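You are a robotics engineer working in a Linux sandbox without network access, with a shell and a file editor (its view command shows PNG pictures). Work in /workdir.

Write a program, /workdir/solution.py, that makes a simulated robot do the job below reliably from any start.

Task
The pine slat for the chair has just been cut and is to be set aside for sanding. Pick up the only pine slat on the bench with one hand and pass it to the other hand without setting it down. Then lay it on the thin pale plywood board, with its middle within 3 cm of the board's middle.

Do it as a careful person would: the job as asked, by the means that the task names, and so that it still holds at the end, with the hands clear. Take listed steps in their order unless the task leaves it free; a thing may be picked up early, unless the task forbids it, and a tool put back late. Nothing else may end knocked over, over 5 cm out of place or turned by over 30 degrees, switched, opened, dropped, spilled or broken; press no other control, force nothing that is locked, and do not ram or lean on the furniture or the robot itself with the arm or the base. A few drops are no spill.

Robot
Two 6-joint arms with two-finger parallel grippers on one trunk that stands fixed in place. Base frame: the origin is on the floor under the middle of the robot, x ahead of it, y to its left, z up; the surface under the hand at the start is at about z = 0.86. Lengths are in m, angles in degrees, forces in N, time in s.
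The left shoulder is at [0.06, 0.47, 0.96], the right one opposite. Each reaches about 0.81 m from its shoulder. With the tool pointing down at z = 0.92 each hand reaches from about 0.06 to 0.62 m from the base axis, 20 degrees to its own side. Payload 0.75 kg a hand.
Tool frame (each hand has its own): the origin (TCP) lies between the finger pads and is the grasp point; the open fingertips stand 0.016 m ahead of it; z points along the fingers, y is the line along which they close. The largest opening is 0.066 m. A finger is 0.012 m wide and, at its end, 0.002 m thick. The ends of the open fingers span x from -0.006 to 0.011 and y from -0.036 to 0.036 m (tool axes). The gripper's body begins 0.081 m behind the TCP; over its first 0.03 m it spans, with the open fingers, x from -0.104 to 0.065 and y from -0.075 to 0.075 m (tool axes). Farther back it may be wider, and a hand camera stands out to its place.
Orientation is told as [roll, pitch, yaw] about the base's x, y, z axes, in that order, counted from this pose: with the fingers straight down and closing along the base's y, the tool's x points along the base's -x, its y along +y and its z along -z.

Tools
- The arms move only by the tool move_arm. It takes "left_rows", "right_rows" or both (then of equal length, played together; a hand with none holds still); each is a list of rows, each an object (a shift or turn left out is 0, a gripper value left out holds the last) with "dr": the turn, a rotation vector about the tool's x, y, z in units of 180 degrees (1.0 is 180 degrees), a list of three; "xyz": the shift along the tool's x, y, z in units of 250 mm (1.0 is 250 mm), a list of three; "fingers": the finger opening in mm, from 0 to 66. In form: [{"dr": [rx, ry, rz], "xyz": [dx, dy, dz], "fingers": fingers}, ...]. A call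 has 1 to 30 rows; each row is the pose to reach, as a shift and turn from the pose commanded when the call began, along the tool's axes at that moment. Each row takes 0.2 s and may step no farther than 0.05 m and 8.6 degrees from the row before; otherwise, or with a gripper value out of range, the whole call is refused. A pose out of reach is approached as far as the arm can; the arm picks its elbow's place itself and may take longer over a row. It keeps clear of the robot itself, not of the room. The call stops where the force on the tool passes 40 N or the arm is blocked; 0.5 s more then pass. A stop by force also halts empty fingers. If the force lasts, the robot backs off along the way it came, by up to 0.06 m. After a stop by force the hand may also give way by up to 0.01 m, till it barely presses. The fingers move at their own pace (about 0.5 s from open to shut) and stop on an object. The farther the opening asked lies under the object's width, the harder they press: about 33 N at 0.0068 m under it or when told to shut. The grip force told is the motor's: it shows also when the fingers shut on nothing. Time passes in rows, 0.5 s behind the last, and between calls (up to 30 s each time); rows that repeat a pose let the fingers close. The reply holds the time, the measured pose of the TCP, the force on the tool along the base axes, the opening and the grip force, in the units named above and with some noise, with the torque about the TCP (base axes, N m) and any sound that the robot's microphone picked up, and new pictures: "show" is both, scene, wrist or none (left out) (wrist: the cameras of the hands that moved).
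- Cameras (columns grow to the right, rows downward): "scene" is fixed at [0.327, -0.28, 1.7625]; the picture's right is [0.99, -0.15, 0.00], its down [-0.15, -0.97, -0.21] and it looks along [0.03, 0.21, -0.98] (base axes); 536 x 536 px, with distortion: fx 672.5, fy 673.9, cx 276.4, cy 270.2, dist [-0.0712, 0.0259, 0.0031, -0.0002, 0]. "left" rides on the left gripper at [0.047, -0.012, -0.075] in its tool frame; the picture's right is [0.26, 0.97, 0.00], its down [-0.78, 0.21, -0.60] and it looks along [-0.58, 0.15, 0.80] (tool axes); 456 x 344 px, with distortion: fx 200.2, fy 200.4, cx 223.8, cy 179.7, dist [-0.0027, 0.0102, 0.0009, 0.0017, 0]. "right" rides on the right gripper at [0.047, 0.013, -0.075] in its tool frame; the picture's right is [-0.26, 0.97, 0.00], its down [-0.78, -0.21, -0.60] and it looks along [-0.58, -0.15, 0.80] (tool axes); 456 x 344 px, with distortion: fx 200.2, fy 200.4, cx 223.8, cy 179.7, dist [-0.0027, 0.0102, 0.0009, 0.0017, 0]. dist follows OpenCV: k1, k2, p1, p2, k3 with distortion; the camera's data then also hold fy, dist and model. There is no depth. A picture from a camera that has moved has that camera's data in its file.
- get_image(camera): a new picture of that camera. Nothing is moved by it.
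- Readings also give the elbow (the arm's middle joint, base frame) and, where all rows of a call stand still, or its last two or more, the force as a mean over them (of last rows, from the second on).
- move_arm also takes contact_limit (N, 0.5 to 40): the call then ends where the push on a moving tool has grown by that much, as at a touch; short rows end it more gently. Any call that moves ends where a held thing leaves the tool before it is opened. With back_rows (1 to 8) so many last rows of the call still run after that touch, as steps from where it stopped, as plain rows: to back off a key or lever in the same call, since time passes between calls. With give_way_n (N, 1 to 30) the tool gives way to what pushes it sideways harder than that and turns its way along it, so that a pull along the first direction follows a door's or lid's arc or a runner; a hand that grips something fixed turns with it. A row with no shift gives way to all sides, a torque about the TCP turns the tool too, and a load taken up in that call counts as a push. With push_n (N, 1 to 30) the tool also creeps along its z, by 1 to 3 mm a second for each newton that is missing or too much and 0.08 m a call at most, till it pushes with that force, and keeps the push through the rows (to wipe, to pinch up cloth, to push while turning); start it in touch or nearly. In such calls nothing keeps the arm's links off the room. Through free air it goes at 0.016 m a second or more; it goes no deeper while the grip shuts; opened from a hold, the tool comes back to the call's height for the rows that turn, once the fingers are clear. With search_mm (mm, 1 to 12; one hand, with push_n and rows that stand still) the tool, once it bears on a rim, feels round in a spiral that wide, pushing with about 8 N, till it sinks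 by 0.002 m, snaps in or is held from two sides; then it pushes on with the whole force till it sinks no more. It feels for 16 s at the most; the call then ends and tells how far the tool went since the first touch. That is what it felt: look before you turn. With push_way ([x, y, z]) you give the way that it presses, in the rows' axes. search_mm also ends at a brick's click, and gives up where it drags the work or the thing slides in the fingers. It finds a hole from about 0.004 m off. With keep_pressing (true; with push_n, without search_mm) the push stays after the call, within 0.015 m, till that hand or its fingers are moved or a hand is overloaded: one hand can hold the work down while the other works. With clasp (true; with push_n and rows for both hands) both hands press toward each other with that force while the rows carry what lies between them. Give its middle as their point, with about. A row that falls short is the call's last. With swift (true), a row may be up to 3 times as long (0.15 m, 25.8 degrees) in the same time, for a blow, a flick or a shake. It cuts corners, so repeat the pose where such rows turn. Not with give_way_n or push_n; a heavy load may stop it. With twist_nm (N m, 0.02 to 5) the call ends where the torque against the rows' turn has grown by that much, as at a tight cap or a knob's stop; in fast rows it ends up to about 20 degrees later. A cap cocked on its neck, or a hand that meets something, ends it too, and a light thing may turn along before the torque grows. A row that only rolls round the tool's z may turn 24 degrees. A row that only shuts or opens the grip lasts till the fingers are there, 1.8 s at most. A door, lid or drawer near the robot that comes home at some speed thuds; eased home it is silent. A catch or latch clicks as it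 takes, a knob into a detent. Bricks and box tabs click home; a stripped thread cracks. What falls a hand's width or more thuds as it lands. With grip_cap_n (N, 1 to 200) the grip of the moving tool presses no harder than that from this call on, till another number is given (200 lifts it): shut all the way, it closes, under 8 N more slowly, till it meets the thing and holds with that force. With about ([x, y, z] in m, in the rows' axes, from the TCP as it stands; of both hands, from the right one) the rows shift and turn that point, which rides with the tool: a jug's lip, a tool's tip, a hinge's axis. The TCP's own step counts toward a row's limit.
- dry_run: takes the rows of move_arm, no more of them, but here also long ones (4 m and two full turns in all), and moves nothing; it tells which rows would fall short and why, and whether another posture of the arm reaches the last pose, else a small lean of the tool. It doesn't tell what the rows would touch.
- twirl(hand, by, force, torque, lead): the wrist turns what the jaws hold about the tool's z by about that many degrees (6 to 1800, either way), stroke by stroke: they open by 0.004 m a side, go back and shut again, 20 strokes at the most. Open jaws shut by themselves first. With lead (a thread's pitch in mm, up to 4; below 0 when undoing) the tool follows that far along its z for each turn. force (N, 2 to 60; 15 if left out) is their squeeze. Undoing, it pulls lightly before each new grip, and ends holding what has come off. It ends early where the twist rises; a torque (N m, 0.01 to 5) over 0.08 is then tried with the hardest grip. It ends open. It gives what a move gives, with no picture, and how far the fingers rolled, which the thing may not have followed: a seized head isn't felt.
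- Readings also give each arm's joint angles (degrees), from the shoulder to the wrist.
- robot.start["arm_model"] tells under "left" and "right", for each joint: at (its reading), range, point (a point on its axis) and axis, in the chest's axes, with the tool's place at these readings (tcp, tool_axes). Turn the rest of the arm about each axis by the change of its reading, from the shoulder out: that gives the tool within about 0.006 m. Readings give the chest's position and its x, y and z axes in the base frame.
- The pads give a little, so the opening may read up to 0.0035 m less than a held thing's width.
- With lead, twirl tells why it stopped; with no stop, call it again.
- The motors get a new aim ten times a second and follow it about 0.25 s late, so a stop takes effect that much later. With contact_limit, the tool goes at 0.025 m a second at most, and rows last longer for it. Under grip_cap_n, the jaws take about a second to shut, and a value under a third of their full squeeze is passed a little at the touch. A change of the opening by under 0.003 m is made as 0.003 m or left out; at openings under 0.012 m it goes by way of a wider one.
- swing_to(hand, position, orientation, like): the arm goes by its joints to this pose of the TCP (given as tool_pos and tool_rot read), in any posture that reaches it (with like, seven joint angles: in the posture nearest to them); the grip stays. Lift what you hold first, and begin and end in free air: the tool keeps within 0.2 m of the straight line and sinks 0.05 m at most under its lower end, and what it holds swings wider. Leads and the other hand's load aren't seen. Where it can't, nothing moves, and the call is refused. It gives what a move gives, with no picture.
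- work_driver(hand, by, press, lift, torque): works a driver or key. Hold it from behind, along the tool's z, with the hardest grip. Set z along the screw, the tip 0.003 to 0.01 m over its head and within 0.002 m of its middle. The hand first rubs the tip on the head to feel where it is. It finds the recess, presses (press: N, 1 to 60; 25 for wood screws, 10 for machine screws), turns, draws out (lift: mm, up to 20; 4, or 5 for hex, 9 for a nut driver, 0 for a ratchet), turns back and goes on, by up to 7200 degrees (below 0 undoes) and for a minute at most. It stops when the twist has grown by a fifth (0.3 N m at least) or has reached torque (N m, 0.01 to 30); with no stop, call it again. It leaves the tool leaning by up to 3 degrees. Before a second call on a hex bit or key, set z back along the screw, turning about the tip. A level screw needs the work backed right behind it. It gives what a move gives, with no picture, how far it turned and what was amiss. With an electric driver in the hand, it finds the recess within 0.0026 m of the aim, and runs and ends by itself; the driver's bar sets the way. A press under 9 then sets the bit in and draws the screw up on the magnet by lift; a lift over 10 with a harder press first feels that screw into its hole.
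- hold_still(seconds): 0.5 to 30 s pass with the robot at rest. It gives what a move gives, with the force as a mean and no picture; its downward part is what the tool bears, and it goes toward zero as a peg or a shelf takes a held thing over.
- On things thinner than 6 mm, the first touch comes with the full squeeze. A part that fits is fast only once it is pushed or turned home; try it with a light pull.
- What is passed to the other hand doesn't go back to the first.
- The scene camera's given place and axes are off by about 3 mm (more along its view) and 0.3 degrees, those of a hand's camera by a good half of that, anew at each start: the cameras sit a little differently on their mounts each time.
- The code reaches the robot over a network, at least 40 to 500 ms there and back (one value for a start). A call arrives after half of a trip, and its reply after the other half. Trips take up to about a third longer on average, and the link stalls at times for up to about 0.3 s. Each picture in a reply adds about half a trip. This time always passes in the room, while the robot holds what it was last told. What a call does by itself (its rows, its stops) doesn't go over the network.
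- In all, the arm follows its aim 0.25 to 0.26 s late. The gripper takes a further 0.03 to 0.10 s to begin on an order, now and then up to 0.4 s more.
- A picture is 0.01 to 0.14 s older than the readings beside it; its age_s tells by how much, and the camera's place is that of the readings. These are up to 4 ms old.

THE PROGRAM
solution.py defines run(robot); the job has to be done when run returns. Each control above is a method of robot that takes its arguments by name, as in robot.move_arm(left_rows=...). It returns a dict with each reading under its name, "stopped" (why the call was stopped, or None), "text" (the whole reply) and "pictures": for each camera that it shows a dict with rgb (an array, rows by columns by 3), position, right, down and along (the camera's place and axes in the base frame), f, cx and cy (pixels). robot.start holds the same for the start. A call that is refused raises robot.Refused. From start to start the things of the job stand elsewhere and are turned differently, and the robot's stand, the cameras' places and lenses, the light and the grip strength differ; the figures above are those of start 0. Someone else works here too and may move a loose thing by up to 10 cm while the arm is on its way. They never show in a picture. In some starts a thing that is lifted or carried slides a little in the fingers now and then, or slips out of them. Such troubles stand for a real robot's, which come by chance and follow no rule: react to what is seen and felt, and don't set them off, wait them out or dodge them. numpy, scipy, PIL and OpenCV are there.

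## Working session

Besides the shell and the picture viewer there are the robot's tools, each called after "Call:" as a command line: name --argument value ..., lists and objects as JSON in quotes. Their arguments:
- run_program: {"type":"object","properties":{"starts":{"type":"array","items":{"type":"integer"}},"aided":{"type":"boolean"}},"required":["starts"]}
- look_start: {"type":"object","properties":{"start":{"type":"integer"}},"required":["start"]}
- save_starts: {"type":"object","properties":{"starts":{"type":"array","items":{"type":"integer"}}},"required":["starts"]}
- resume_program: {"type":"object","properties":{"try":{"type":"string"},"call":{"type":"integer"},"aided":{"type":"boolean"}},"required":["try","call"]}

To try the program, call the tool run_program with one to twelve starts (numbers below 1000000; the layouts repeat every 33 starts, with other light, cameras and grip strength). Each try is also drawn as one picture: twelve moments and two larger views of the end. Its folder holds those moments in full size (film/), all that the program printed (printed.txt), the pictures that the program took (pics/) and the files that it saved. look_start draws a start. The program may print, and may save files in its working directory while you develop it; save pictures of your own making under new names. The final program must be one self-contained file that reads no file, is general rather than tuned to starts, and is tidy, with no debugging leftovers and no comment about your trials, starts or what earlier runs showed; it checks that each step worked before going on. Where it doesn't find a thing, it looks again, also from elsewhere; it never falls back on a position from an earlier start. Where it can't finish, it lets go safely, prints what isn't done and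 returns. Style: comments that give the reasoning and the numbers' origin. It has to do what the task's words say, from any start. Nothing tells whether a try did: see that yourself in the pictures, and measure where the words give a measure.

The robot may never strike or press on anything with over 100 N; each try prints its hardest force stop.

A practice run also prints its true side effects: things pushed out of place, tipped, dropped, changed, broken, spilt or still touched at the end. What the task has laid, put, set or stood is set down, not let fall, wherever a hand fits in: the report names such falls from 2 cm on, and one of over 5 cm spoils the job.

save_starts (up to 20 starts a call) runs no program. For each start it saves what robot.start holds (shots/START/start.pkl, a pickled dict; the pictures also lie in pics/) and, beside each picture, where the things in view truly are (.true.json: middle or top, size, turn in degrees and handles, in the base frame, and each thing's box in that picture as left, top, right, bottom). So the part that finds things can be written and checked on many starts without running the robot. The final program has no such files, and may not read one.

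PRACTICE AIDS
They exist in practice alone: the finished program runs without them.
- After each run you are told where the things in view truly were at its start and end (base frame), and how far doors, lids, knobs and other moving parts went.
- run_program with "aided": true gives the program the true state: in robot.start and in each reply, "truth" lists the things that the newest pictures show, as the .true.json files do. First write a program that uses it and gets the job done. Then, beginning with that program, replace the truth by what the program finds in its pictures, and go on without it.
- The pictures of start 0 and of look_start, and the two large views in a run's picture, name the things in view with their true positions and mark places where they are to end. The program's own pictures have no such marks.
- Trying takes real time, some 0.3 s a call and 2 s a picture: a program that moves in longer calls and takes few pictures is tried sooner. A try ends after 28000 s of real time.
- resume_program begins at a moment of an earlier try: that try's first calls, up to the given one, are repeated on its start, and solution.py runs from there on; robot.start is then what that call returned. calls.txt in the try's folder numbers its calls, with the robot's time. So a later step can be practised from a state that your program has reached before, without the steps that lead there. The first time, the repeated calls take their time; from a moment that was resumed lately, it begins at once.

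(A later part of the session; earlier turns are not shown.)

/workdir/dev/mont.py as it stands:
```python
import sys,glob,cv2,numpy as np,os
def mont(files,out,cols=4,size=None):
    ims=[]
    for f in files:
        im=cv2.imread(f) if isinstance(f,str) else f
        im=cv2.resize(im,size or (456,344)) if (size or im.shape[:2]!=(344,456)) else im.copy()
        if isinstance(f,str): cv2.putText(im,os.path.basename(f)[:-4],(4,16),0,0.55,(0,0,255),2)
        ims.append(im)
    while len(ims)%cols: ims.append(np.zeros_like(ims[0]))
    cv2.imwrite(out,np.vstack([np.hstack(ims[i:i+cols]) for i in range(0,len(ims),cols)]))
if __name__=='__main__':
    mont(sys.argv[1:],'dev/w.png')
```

```bash
cd /workdir && cat dev/debug.py dev/build.sh dev/res.py dev/ov.py dev/t9.py dev/common.py; ls runs | tail -30
```

```text
# ======== development logging (not part of the final program) ========
import pickle as _pk, sys as _sys
_LOG=[]; _STATE={}
np.set_printoptions(precision=1,suppress=True,linewidth=220)
def _who(n=3):
    f=_sys._getframe(2); names=[]
    while f and len(names)<n:
        if f.f_code.co_name not in ('send','move','look','<listcomp>','<genexpr>','nudge','run','_call','do','sight','approach'): names.append(f.f_code.co_name)
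        f=f.f_back
    return '<'.join(names[:2])
def _tr(r):
    o=''
    for t in r.get('truth') or []:
        if 'pine slat' in t['name']: o+=f" S{t['centre']} y{t['yaw']} t{t['tilt']}"
        if 'plywood shim' in t['name'] and t['centre']!=_STATE.get('b'): o+=f" B{t['centre']} y{t['yaw']}"; _STATE['b']=t['centre']
    return o
class _Rec:
    def __init__(s,robot): s._r=robot; s.start=robot.start; s.Refused=robot.Refused; s.n=0
    def __getattr__(s,name):
        def _call(**kw):
            r=getattr(s._r,name)(**kw); s.n+=1; _STATE['n']=s.n; _STATE['r']=r
            _LOG.append(('call',s.n,name,_who(),kw,{k:v for k,v in r.items() if k!='pictures'}))
            if name=='move_arm' and kw.get('show')=='scene': print(f'{s.n:3d} scene',_tr(r))
            elif name=='move_arm' and 'show' in kw and not r['stopped']:
                if 'hand_views' in _who(): print(f'{s.n:3d} handview',_tr(r))
            elif name=='move_arm':
                o=f"{s.n:3d} t{r['time_s']:.0f} {_who()}"
                for h in ('left','right'):
                    if h+'_rows' in kw: o+=f" {h[0].upper()}x{len(kw[h+'_rows'])} {np.array(r[h+'_tool_pos'])*1000} {np.array(r[h+'_tool_rot'])} F{np.array(r[h+'_contact_force'])} w{r[h+'_gripper_width']*1000:.1f} g{r[h+'_grip_force']:.0f}"
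                print(o+_tr(r)+(' STOP '+r['stopped'] if r['stopped'] else ''))
            elif name=='get_image' and r.get('truth') and kw['camera']=='scene': print(f'{s.n:3d} scene',_tr(r))
            return r
        return _call
_fit=View.fit
def _lfit(self,guess,size,spread,pivot=0.0,span=(-1.0,1.0),**kw):
    f=_fit(self,guess,size,spread,pivot,span,**kw)
    cam=[c for c,p in _STATE['r'].get('pictures',{}).items() if p is self.picture]; cam=cam[0] if cam else '?'
    d=guess.inverse()@f.pose; a=np.array([pivot,0,0])
    o=f"{_STATE['n']:3d}    fit {cam} {'B' if size[1]>0.1 else 'S'} {_who()} sides{f.sides*100} ends{f.ends*100} d{(d.point(a)-a)*1000} ypr{Rotation.from_matrix(d.axes).as_euler('ZYX',degrees=True)}"
    if cam in SIDE:
        r=_STATE['r']; t=f.pose.inverse()@Pose(r[cam+'_tool_pos'],turn('xyz',r[cam+'_tool_rot'])@TOOL_DOWN)
        o+=f" tcp{t.place*1000} {Rotation.from_matrix(t.axes@TOOL_DOWN).as_euler('ZYX',degrees=True)}"
    else: o+=f" at{f.pose.place*1000} {f.pose.yaw:.1f}"
    if not _who().startswith('find'): print(o)
    pic={k:v for k,v in self.picture.items() if k!='rgb'}; pic['cam']=(self.camera.place,self.camera.axes); pic['steady']=self.steady; pic['board']=self.board and (self.board.place,self.board.axes)
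    _LOG.append(('fit',_STATE['n'],cam,_who(),pic,(guess.place,guess.axes),size,spread,pivot,span,(f.pose.place,f.pose.axes),f.sides,f.ends,kw))
    return f
View.fit=_lfit
_find=View.find
def _lfind(self,size,hint=None):
    f=_find(self,size,hint); _LOG.append(('find',_STATE['n'],size,hint and (hint.place,hint.axes),(f.pose.place,f.pose.axes),f.sides,f.ends)); print(f"{_STATE['n']:3d}    find {'scene' if self.picture is _STATE['r']['pictures'].get('scene') else 'hand'} {size*1000} q{f.quality():.2f} sides{f.sides*100} ends{f.ends*100} at{f.pose.place*1000} {f.pose.yaw:.1f}"); return f
View.find=_lfind
HOOK=''
_carry=Job.carry; _lay=Job.lay_down; _send=Arms.send; _pick=Job.pick; _adv=Job.advance; _take=Job.take
def _drop(job):
    a=job.arms; h=a.holder; print('HOOK drop',h); a.fingers(h,50); a.fingers(h,0)
def _hcarry(self,slat,within=0.012):
    if 'slip1' in HOOK and not _STATE.get('s1'):
        _STATE['s1']=1; h=self.arms.holder; t=self.arms.tool(h); g=slat@self.grip; w=t.inverse()@g; k=np.random.uniform(0.1,1)
        self.arms.move({h:t@Pose(k*w.place,Rotation.from_rotvec(k*Rotation.from_matrix(w.axes).as_rotvec()).as_matrix())},step=0.03); _drop(self)
    return _carry(self,slat,within)
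def _hlay(self):
    if 'slip2' in HOOK and not _STATE.get('s2'):
        _STATE['s2']=1; h=self.arms.holder; t=self.arms.tool(h); g=(self.resting_place(self.grip)@self.grip).shifted(0.08*UP); w=t.inverse()@g; k=np.random.uniform(0,1)
        self.arms.move({h:t@Pose(k*w.place,Rotation.from_rotvec(k*Rotation.from_matrix(w.axes).as_rotvec()).as_matrix())},step=0.03); _drop(self)
    if 'board' in HOOK and not _STATE.get('b2'):
        _STATE['b2']=1; a=np.random.uniform(np.pi*0.9,np.pi*2.1); self.board=level(self.board.place[:2]+0.09*np.array([np.cos(a),np.sin(a)]),self.board.place[2],self.board.yaw+np.random.uniform(-15,15)); print('HOOK board',self.board.place)
    _lay(self)
    if 'repick' in HOOK and not _STATE.get('rp'):
        _STATE['rp']=1; seen=self.survey(); print('HOOK repick'); self.pick(self.taker,resting(seen.pose,self.size,self.board)); _lay(self)
def _hpick(self,hand,slat):
    if 'slat' in HOOK and not _STATE.get('sl'):
        _STATE['sl']=1; a=np.random.uniform(0,2*np.pi); r=np.random.uniform(0.03,0.1); slat=level(slat.place[:2]+r*np.array([np.cos(a),np.sin(a)]),slat.place[2],slat.yaw+np.random.uniform(-15,15)); print('HOOK slat',r,np.degrees(a))
    return _pick(self,hand,slat)
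Job.carry=_hcarry; Job.lay_down=_hlay; Job.pick=_hpick
_run=run
def run(robot):
    import contextlib
    with open('trace.txt','w') as _f, contextlib.redirect_stdout(_f):
        try: _run(_Rec(robot))
        finally: _pk.dump(_LOG,open('log.pkl','wb'))
    for l in open('trace.txt'):
        if l.startswith(('Setback','Not done','Done')): print(l.strip()[:150])
cd /workdir; cat dev/src.py dev/debug.py | sed "s/^HOOK=''/HOOK='$1'/" > solution.py; python3 -c "import solution"
import sys,glob,pickle,re,numpy as np
lo=int(sys.argv[1]); hi=int(sys.argv[2]) if len(sys.argv)>2 else 9999
for run in sorted(glob.glob('runs/*')):
    if not lo<=int(run.split('/')[1].split('_')[0])<=hi: continue
    tr=open(run+'/trace.txt').read().splitlines()
    log=pickle.load(open(run+'/log.pkl','rb')); calls=[e for e in log if e[0]=='call']
    t=calls[-1][5].get('truth') or []; o=''
    s=[x for x in t if 'pine slat' in x['name']]; b=[x for x in t if 'plywood shim' in x['name']]
    if s and b: o=f"true {((np.array(s[0]['centre'])-b[0]['centre'])*1000).round(0)} askew {(s[0]['yaw']-b[0]['yaw'])%180-90:.0f} tilt {s[0]['tilt']}"
    f=[l for l in tr if ' find ' in l][-2:]; q=[re.search(r'q([\d.]+)',l).group(1) for l in f]
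    F=max(np.linalg.norm(c[5][h+'_contact_force']) for c in calls for h in('left','right'))
    stops=[f"{c[1]}:{c[5]['stopped'][-60:] if 'changed by as much' not in c[5]['stopped'] else 'touch'}" for c in calls if c[5]['stopped']]
    print(run[5:],len(calls),'calls',o,'q',q,'Fmax %.0f'%F,stops,[l[:70] for l in tr if l.startswith(('Setback','Not done','Done'))])
import sys,pickle,glob; sys.path.insert(0,'dev')
import cv2,numpy as np
from src import *
from mont import mont
def draw(v,pose,size,im,col,k=1):
    for z in (1,):
        c=np.array([[1,1,z],[1,-1,z],[-1,-1,z],[-1,1,z],[1,1,z]])*size/2
        P=np.vstack([np.linspace(c[i],c[i+1],60 if i%2 else 10) for i in range(4)])
        W=pose.point(P); px=v.project(W[v.camera.local(W)[:,2]>0.01])
        for p in px[v.shows(px)]: cv2.circle(im,tuple(((p+.5)*k-.5).round().astype(int)),0 if k==1 else 1,col,-1)
_F={}
def picture(run,e):
    if run not in _F:
        ns=[c[1] for c in pickle.load(open(run+'/log.pkl','rb')) if c[0]=='call' and c[4].get('show','none')!='none']
        _F[run]=dict(zip(ns,[f for f in sorted(glob.glob(run+'/pics/*.png')) if '/000_' not in f]))
    pic=dict(e[4]); f=_F[run][e[1]]; pic['rgb']=cv2.imread(f)[...,::-1].copy(); return pic
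def overlay(run,ns=None,raw=False):
    log=pickle.load(open(run+'/log.pkl','rb')); out={}
    for e in log:
        if e[0]!='fit' or (ns and e[1] not in ns): continue
        pic=picture(run,e); v=View(pic,e[2]=='scene'); v.camera=Pose(*pic['cam']) if 'cam' in pic else v.camera; k=2 if e[2]=='scene' else 1
        if e[1] not in out: out[e[1]]=[cv2.resize(pic['rgb'][...,::-1],None,fx=k,fy=k,interpolation=cv2.INTER_CUBIC),e[2],v.project(e[10][0])]
        if not raw: draw(v,Pose(*e[10]),e[6],out[e[1]][0],(0,0,255) if e[6][1]<0.1 else (255,0,0),k)
    ims=[]
    for n,(im,cam,c) in out.items():
        if cam=='scene':
            x=int(np.clip(2*c[0]-300,0,1072-600)); y=int(np.clip(2*c[1]-226,0,1072-452)); im=cv2.resize(im[y:y+452,x:x+600],(456,344),interpolation=cv2.INTER_AREA)
        im=im.copy(); cv2.putText(im,f"{run.split('_')[-1]} {n} {cam}",(4,338),0,0.55,(0,255,0),2); ims.append(im)
    return ims
if __name__=='__main__':
    raw='raw' in sys.argv; ims=[]
    for a in sys.argv[1:]:
        if a=='raw': continue
        r,_,ns=a.partition(':'); run=sorted(glob.glob(f'runs/{r}*'))[-1]
        ims+=overlay(run,[int(n) for n in ns.split(',')] if ns else None,raw)
    mont(ims,'dev/w.png',cols=min(4,len(ims)))
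import sys,pickle,glob; sys.path.insert(0,'dev')
import cv2,numpy as np
from src import *
from ov import picture
from common import start,truth
from multiprocessing import Pool
np.set_printoptions(precision=0,suppress=True,linewidth=200)
F=pickle.load(open('dev/fin.pkl','rb'))
def one(a):
    kind,x=a
    if kind=='fin':
        f=[f for f in F if f['run']==x][0]; v=View(f['pic'],True); s=Pose(*f['slat']); b=Pose(*f['board']); hint=None
    elif kind=='empty':
        run=sorted(glob.glob(f'runs/{x}'))[-1]; log=pickle.load(open(run+'/log.pkl','rb'))
        e=[e for e in log if e[0]=='fit'][0]; v=View(picture(run,e),True); t=[c for c in log if c[0]=='call' and c[1]==e[1]][0][5]['truth']
        bb=[q for q in t if 'plywood shim' in q['name']][0]; b=level(bb['centre'],.8645,bb['yaw']%180-90)
        sb=v.find(BOARD,b); B=v.settle_on(sb.pose); sp=(0.008, 0.005, 0, 0, 0, 2)
        poses=[p for p in v.candidates(SLAT,top_edge) if over(B,p)]+[level(B.place,0,B.yaw+k) for k in (0,12)]
        r=max((v.fit(resting(p,SLAT,B),SLAT,sp) for p in poses),key=Sighting.quality)
        return f"empty {x} bq{sb.quality():.2f} n{len(poses)} q{r.quality():.2f} {r.sides*100} {r.ends*100}"
    else:
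        rn,n=x; run='runs/'+rn; log=pickle.load(open(run+'/log.pkl','rb'))
        e=[e for e in log if e[0]=='fit' and e[1]==n][0]; v=View(picture(run,e),False); t=[c for c in log if c[0]=='call' and c[1]==n][0][5]['truth']
        ss=[q for q in t if 'pine slat' in q['name']][0]; bb=[q for q in t if 'plywood shim' in q['name']][0]
        s=level(ss['centre'],.879,ss['yaw']); b=level(bb['centre'],.8645,bb['yaw']%180-90); hint=None
        v.camera=Pose(v.picture['position'],v.camera.axes)
    sb=v.find(BOARD,b); B=v.settle_on(sb.pose)
    r=v.find(SLAT,hint); e=(r.pose.place-B.place)-(s.place-b.place)
    return f"{x} bq{sb.quality():.2f} nohint q{r.quality():.2f} {r.sides*100} {r.ends*100} e{e[:2]*1000} y{wrap(2*(r.pose.yaw-s.yaw))/2:.1f}"
cv2.setNumThreads(1)
J=[('fin','016_start25'),('fin','016_start73'),('fin','016_start112')]+[('hand',x) for x in (('011_start91',51),('011_start98',63),('011_start98',70),('012_start42',52),('016_start25',43),('016_start73',53))]
J+=[('empty',f'016_start{k}') for k in (117,112,103,25,73,26,30,2)]+[('empty',f'013_start{k}') for k in (109,110,111,113,114,115)]
with Pool(2) as p: print('\n'.join(p.map(one,J,1)))
import pickle, json, numpy as np, cv2, glob, os
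def start(s): return pickle.load(open(f'shots/{s}/start.pkl','rb'))
def truth(s):
    t=json.load(open(f'shots/{s}/pics/000_scene.true.json'))['things']
    return [x for x in t if 'pine slat' in x['name']][0],[x for x in t if 'plywood shim' in x['name']][0]
def proj(p,P):
    R=np.array([p['right'],p['down'],p['along']]); q=(np.asarray(P)-p['position'])@R.T
    x=q[...,0]/q[...,2]; y=q[...,1]/q[...,2]; k1,k2,p1,p2,k3=p['dist']; r=x*x+y*y; g=1+k1*r+k2*r*r+k3*r**3
    return np.stack([p['f']*(x*g+2*p1*x*y+p2*(r+2*x*x))+p['cx'],p['fy']*(y*g+p1*(r+2*y*y)+2*p2*x*y)+p['cy']],-1)
def rect(t,grow=0):
    a=np.radians(t['yaw']); u=np.array([np.cos(a),np.sin(a),0]); v=np.array([-u[1],u[0],0]); c=np.array(t['centre'],float); c[2]=t['foot_top_z'][1]
    return np.array([c+i*u*(t['size'][0]/2+grow)+j*v*(t['size'][1]/2+grow) for i,j in((1,1),(1,-1),(-1,-1),(-1,1))])
def mask(p,t,grow=0):
    m=np.zeros(p['rgb'].shape[:2],np.uint8); cv2.fillPoly(m,[proj(p,rect(t,grow)).round().astype(np.int32)],1); return m>0
014_start117
015_start117
016_start101
016_start103
016_start112
016_start117
016_start2
016_start25
016_start26
016_start30
016_start73
016_start98
017_start118
017_start119
017_start120
017_start121
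017_start122
017_start123
017_start124
017_start125
017_start126
017_start127
018_start103
018_start119
018_start122
018_start123
018_start126
018_start25
018_start73
018_start98
```

```bash
cd /workdir && cut -c1-260 runs/018_start73/trace.txt | head -90; python3 dev/ov.py 018_start73:5,9,20,22,33,35
```

```text
  1 t2 rise<park Lx4 [ 322.3  145.5 1058.6] [ 0.6  0.6 -0.1] F[-6.6  8.4 -7.7] w65.9 g0 S[0.461, -0.144, 0.87] y-22.0 t0 B[0.465, 0.037, 0.864] y-98.0
  2 t4 park<survey Lx9 [ 292.2  399.6 1098.6] [-0.6  0.2  0.1] F[10.1 -5.1  5.2] w65.9 g0 Rx9 [ 289.6 -400.8 1091.4] [-1.1  0.8  0.1] F[ 0.5 -1.1 -8.1] w65.9 g0 S[0.461, -0.144, 0.87] y-22.0 t0
  3 scene  S[0.461, -0.144, 0.87] y-22.0 t0
  3    find scene [270. 140.   9.] q0.64 sides[74.6 74.9] ends[73.4 31.3] at[464.7  38.1 864.5] -8.1
  3    find scene [300.  38.  20.] q0.48 sides[46.8 59.3] ends[70.8 22.3] at[ 459.5 -146.9  870. ] -21.7
  3    find scene [300.  20.  38.] q0.41 sides[42.8 37.5] ends[71. 25.] at[ 461.2 -148.3  879. ] -16.8
  4 t34 hand_views<survey Rx13 [ 425.1 -196.9 1109.2] [ -1.1 -31.8  80.2] F[-12.9  -7.1  -8.5] w65.9 g0 S[0.461, -0.144, 0.87] y-22.0 t0
  5 handview  S[0.461, -0.144, 0.87] y-22.0 t0
  5    find hand [270. 140.   9.] q0.74 sides[74.1 73.2] ends[75.3 72.2] at[471.1  37.7 862.3] -5.9
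  5    find hand [300.  38.  20.] q0.52 sides[78.7 40.7] ends[78.8 25.4] at[ 473.5 -144.6  870. ] -18.6
  5    find hand [300.  20.  38.] q0.46 sides[57.  35.9] ends[85.8 28.1] at[506.5  65.8 888. ] -3.5
  6 t56 hand_views<survey Rx7 [ 463.7 -368.9 1098. ] [  0.2 -32.3  80.2] F[-14.9   0.7  -7.8] w65.9 g0 S[0.461, -0.144, 0.87] y-22.0 t0
  7 handview  S[0.461, -0.144, 0.87] y-22.0 t0
  7    find hand [270. 140.   9.] q0.32 sides[30.7 35.9] ends[65.6 13.3] at[468.7  33.8 852.4] -3.9
  7    find hand [300.  38.  20.] q0.48 sides[32.7 77.3] ends[70. 27.] at[ 472.3 -144.1  853.1] -18.2
  7    find hand [300.  20.  38.] q0.41 sides[31.9 79.3] ends[72.8  3.6] at[ 461.  -163.2  874.6] -12.3
  8 t71 hand_views<survey Rx9 [ 396.5  -76.8 1099.1] [  0.2 -31.5  79.9] F[-11.9 -12.2  -6.9] w65.9 g0 S[0.461, -0.144, 0.87] y-22.0 t0
  9 handview  S[0.461, -0.144, 0.87] y-22.0 t0
  9    find hand [270. 140.   9.] q0.68 sides[73.7 61. ] ends[74.4 65.7] at[475.3  46.3 867.6] -5.9
  9    find hand [300.  38.  20.] q0.30 sides[26.8 38.8] ends[65.1  5. ] at[331.  200.9 870. ] -1.5
  9    find hand [300.  20.  38.] q0.40 sides[60.6 27.5] ends[62.7 24. ] at[456.9  85.3 888. ] -2.7
 10 t100 hand_views<survey Rx13 [ 444.9 -528.9 1098. ] [  0.2 -32.9  79.7] F[-13.8   6.4  -7.6] w65.9 g0 S[0.461, -0.144, 0.87] y-22.0 t0
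 11 handview  S[0.461, -0.144, 0.87] y-22.0 t0
 11    find hand [270. 140.   9.] q0.56 sides[63.6 66.1] ends[70.7 25.9] at[467.8  45.9 838.3] -7.5
 11    find hand [300.  38.  20.] q0.10 sides[6.9 7.1] ends[39.1  0. ] at[ 579.5 -397.8  870. ] 54.5
 11    find hand [300.  20.  38.] q0.32 sides[40.4 16.4] ends[52.1 50.7] at[ 538.5 -232.3  879. ] -36.4
 12 t125 hand_views<survey Rx8 [ 558.9 -296.4 1097.4] [  0.  -32.1  79.9] F[-22.7  -3.4 -11.5] w65.9 g0 S[0.461, -0.144, 0.87] y-22.0 t0
 13 handview  S[0.461, -0.144, 0.87] y-22.0 t0
 13    find hand [270. 140.   9.] q0.66 sides[53.3 73.6] ends[75.4 68.3] at[468.7  32.  849.5] -5.3
 13    find hand [300.  38.  20.] q0.75 sides[74.8 80.1] ends[76.8 63.8] at[ 470.1 -149.8  870. ] -19.5
HOOK slat 0.09793627977188712 225.6568621436841
 14 t142 take<pick Rx17 [ 272.3 -134.4 1058.9] [ -0.5 -35.7 -33.1] F[ -3.6 -15.5  -6.9] w65.9 g0 S[0.461, -0.144, 0.87] y-22.0 t0
 15 t144 take<pick Rx5 [ 271.8 -131.4  954.6] [  0.5 -34.9 -34.2] F[-0.2  1.9  5.6] w65.9 g0 S[0.461, -0.144, 0.87] y-22.0 t0
 16    fit right S take<pick sides[4.3 4.3] ends[4.8 5.2] d[-2.   0.3 -0.1] ypr[0.3 0.8 0.2] tcp[-155.9    1.9   82.2] [ -0.7 -35.7   0.3]
Setback: the right hand's camera does not show the slat where it should be
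 17 t148 let_go<recover Rx6 [ 254.3 -120.4 1009.6] [ -2.1 -35.8 -32.9] F[ 0.8  0.  -8.3] w65.9 g0 S[0.461, -0.144, 0.87] y-22.0 t0
 18 t150 rise<park Rx4 [ 253.2 -119.  1060.4] [ -2.2 -35.6 -32.7] F[ 1.3  0.3 -8.4] w65.9 g0 S[0.461, -0.144, 0.87] y-22.0 t0
 19 t152 park<recover Rx9 [ 290.5 -403.4 1099.2] [ 2.1 -0.2  0. ] F[-3.7 -0.2 -8.7] w65.9 g0 S[0.461, -0.144, 0.87] y-22.0 t0
 20 scene  S[0.461, -0.144, 0.87] y-22.0 t0
 20    find scene [270. 140.   9.] q0.63 sides[73.9 74.2] ends[73.6 27.9] at[464.2  37.9 864.5] -8.3
 20    find scene [300.  38.  20.] q0.50 sides[47.5 60.2] ends[72.4 25.7] at[ 460.7 -147.5  870. ] -21.5
 20    find scene [300.  20.  38.] q0.46 sides[48.3 57.5] ends[23.8 51.9] at[794.4 -99.1 879. ] 88.2
 21 t165 hand_views<survey Rx13 [ 413.2 -164.7 1103.1] [ -0.1 -31.5  79.9] F[-13.   -8.   -7.8] w65.9 g0 S[0.461, -0.144, 0.87] y-22.0 t0
 22 handview  S[0.461, -0.144, 0.87] y-22.0 t0
 22    find hand [270. 140.   9.] q0.73 sides[74.4 72.9] ends[74.8 69.7] at[470.5  46.3 861.9] -7.6
 22    find hand [300.  38.  20.] q0.47 sides[68.1 28.7] ends[80.2 35.6] at[491.8  94.9 879. ] -5.1
 22    find hand [300.  20.  38.] q0.49 sides[49.7 31.1] ends[88.1 64.8] at[470.5  78.5 888. ] -10.2
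 23 t178 park<advance Rx13 [ 292.7 -396.2 1095.6] [0.5 0.4 0.6] F[10.   5.   6.1] w65.9 g0 S[0.461, -0.144, 0.87] y-22.0 t0
 24 t181 take<pick Lx9 [ 335.3  111.5 1059.8] [  1.1 -34.9  -5.7] F[-5.2 12.7 -3.7] w65.9 g0 S[0.461, -0.144, 0.87] y-22.0 t0
 25 t183 take<pick Lx5 [337.9 104.  983. ] [ -1.1 -37.   -4.9] F[-12.6   2.9  30.8] w65.9 g0 S[0.461, -0.144, 0.87] y-22.0 t0
 26 t184 take<pick Lx4 [337.1 104.6 983.4] [ -1.2 -37.4  -5.2] F[-2.9  8.  -3.3] w65.9 g0 S[0.461, -0.144, 0.87] y-22.0 t0 STOP stopped in row 3 (left hand): the force on the tool passed its limit at 47 N (the readings are from after the stop); the commanded p
 27 t186 take<pick Lx4 [337.6 104.4 983.1] [ -1.4 -37.3  -5.4] F[-11.1  -0.1  26.3] w65.9 g0 S[0.461, -0.144, 0.87] y-22.0 t0
Setback: the arm did not get to its goal
 28 t188 let_go<recover Lx6 [ 319.2  110.  1020.7] [  1.3 -34.6  -5.5] F[ 0.9  0.1 -9. ] w65.9 g0 S[0.461, -0.144, 0.87] y-22.0 t0
 29 t190 let_go<recover Lx4 [ 311.1  107.2 1054.4] [ -1.4 -36.8  -5.6] F[ 2.9  0.3 -7.8] w65.9 g0 S[0.461, -0.144, 0.87] y-22.0 t0
 30 t192 park<recover Lx9 [ 290.2  400.7 1099.2] [-1.7 -0.1 -0.1] F[ 0.9 -1.3 -8.1] w65.9 g0 S[0.461, -0.144, 0.87] y-22.0 t0
 31 scene  S[0.461, -0.144, 0.87] y-22.0 t0
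 31    find scene [270. 140.   9.] q0.64 sides[74.9 71.4] ends[74.5 31.8] at[463.8  37.8 864.5] -9.4
 31    find scene [300.  38.  20.] q0.49 sides[46.6 60.1] ends[73.2 22.8] at[ 459.5 -146.9  870. ] -21.6
 31    find scene [300.  20.  38.] q0.45 sides[48.7 55.4] ends[19.4 54.9] at[794.6 -97.6 879. ] 88.5
 32 t204 hand_views<survey Lx13 [ 413.5  242.8 1106.5] [  0.8 -31.7 -80.1] F[-11.3   5.7  -6.7] w65.9 g0 S[0.461, -0.144, 0.87] y-22.0 t0
 33 handview  S[0.461, -0.144, 0.87] y-22.0 t0
 33    find hand [270. 140.   9.] q0.43 sides[67.1 30.5] ends[49.8 28.3] at[475.1 -59.7 860.1] 18.6
 33    find hand [300.  38.  20.] q0.45 sides[71.1 33.2] ends[68.7 22.2] at[436.8 -20.  878.2] 17.8
 33    find hand [300.  20.  38.] q0.41 sides[70.  37.7] ends[70.8 10. ] at[424.6 -18.3 884.1] 15.0
 34 t213 hand_views<survey Lx4 [ 424.6  194.1 1100. ] [  0.1 -32.2 -80.6] F[-12.    7.1  -5.9] w65.9 g0 S[0.461, -0.144, 0.87] y-22.0 t0
 35 handview  S[0.461, -0.144, 0.87] y-22.0 t0
 35    find hand [270. 140.   9.] q0.43 sides[25.8 75.4] ends[73.1 23.9] at[460.1  28.1 879.4] -10.2
 35    find hand [300.  38.  20.] q0.33 sides[30.6 19. ] ends[88.4 43.9] at[452.   34.1 879. ] 48.7
 35    find hand [300.  20.  38.] q0.37 sides[24.9 26.6] ends[88.3 68.7] at[436.2  46.4 888. ] 43.1
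 36 t227 hand_views<survey Lx6 [ 439.5   38.9 1099.9] [  0.1 -32.1 -80. ] F[-16.2  15.8 -11.8] w65.9 g0 S[0.461, -0.144, 0.87] y-22.0 t0
 37 handview  S[0.461, -0.144, 0.87] y-22.0 t0
 37    find hand [270. 140.   9.] q0.29 sides[80.5 13.3] ends[28.2 19.2] at[ 433.9 -187.9  893. ] -22.4
 37    find hand [300.  38.  20.] q0.70 sides[81.8 58.2] ends[74.6 67. ] at[ 448.5 -145.9  882.5] -23.4
 38 t236 park<advance Lx13 [ 293.4  395.6 1097.9] [-0.6  0.6 -0.4] F[ 9.8 -4.2  6.1] w65.9 g0 S[0.461, -0.144, 0.87] y-22.0 t0
 39 t239 take<pick Rx10 [ 305.1  -85.9 1057.3] [ -0.4 -35.  -22.9] F[ -4.2 -18.1  -6.5] w65.9 g0 S[0.461, -0.144, 0.87] y-22.0 t0
 40 t241 take<pick Rx5 [307.1 -81.9 956.1] [  0.3 -35.3 -23.8] F[0.1 2.1 5.9] w65.9 g0 S[0.461, -0.144, 0.87] y-22.0 t0
 41    fit right S take<pick sides[79.9 78.6] ends[70.4 81.8] d[ 2.5 20.2 -1.5] ypr[ 5.6 -0.5 -0.1] tcp[-158.    -8.    86.8] [ -5.9 -34.8   0.2]
 42 t245 take<pick Rx6 [ 394.7 -101.6  915.4] [  0.2 -35.6 -18.1] F[-0.9  0.9  5. ] w65.9 g0 S[0.461, -0.144, 0.87] y-22.0 t0
 43    fit right S take<pick sides[80.2 79.2] ends[76.8  0. ] d[ 2.  -6.1  0.3] ypr[ 0.2 -0.3 -0.4] tcp[-70.7   5.9  46.4] [ -0.8 -34.8   0.7]
 44 t247 take<pick Rx1 [ 393.2 -104.4  910.7] [ -0.5 -35.5 -17.5] F[3.3 6.8 3.4] w65.9 g0 S[0.461, -0.144, 0.87] y-22.0 t0
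 45    fit right S take<pick sides[79.9 78.9] ends[75.9  0. ] d[ 5.9 -0.1 -0.4] ypr[-0.1  0.3  0. ] tcp[-75.6   2.6  42. ] [  0.  -35.   -0.1]
 46 t250 take<pick Rx4 [ 405.6 -108.7  884.1] [  0.2 -35.6 -17.9] F[0.5 3.8 5. ] w65.9 g0 S[0.461, -0.144, 0.87] y-22.0 t0
 47    fit right S take<pick sides[79.3 74.2] ends[78.8  0. ] d[ 5.6 -0.8 -0.8] ypr[ 0.1 -0.   0.1] tcp[-62.2   2.8  15.5] [ -0.4 -35.    0.6]
 48 t253 take<pick Rx1 [ 405.5 -109.6  879.3] [  0.4 -35.3 -18.1] F[0.9 2.8 4.3] w65.9 g0 S[0.461, -0.144, 0.87] y-22.0 t0
 49    fit right S take<pick sides[79.1 72.4] ends[77.8  0. ] d[3.8 0.1 0.1] ypr[0.  0.1 0.5] tcp[-60.4   2.6  11.3] [ -0.3 -35.    0.1]
 50 t256 fingers<take Rx4 [ 405.9 -110.   879.1] [  0.3 -35.6 -18. ] F[0.1 1.4 6.4] w37.4 g24 S[0.463, -0.141, 0.87] y-23.0 t0
 51 t259 pick<_hpick Rx7 [ 404.4 -112.7  944.1] [ -2.9 -34.7 -16.1] F[-0.7 -1.2 -9.5] w37.4 g24 S[0.46, -0.144, 0.933] y-23.0 t3
 52 t261 pick<_hpick Rx4 [ 406.1 -110.7  968.6] [  0.  -35.4 -18. ] F[  0.9   0.  -10.5] w37.4 g24 S[0.462, -0.141, 0.958] y-23.0 t0
 53    fit right S regard_grip<pick sides[66.9 67.4] ends[45.7  0. ] d[ 6.2  1.4 -1.2] ypr[-0.7 -0.3 -0.5] tcp[-62.3  -1.6  11.7] [  0.4 -34.7   0.6]
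```

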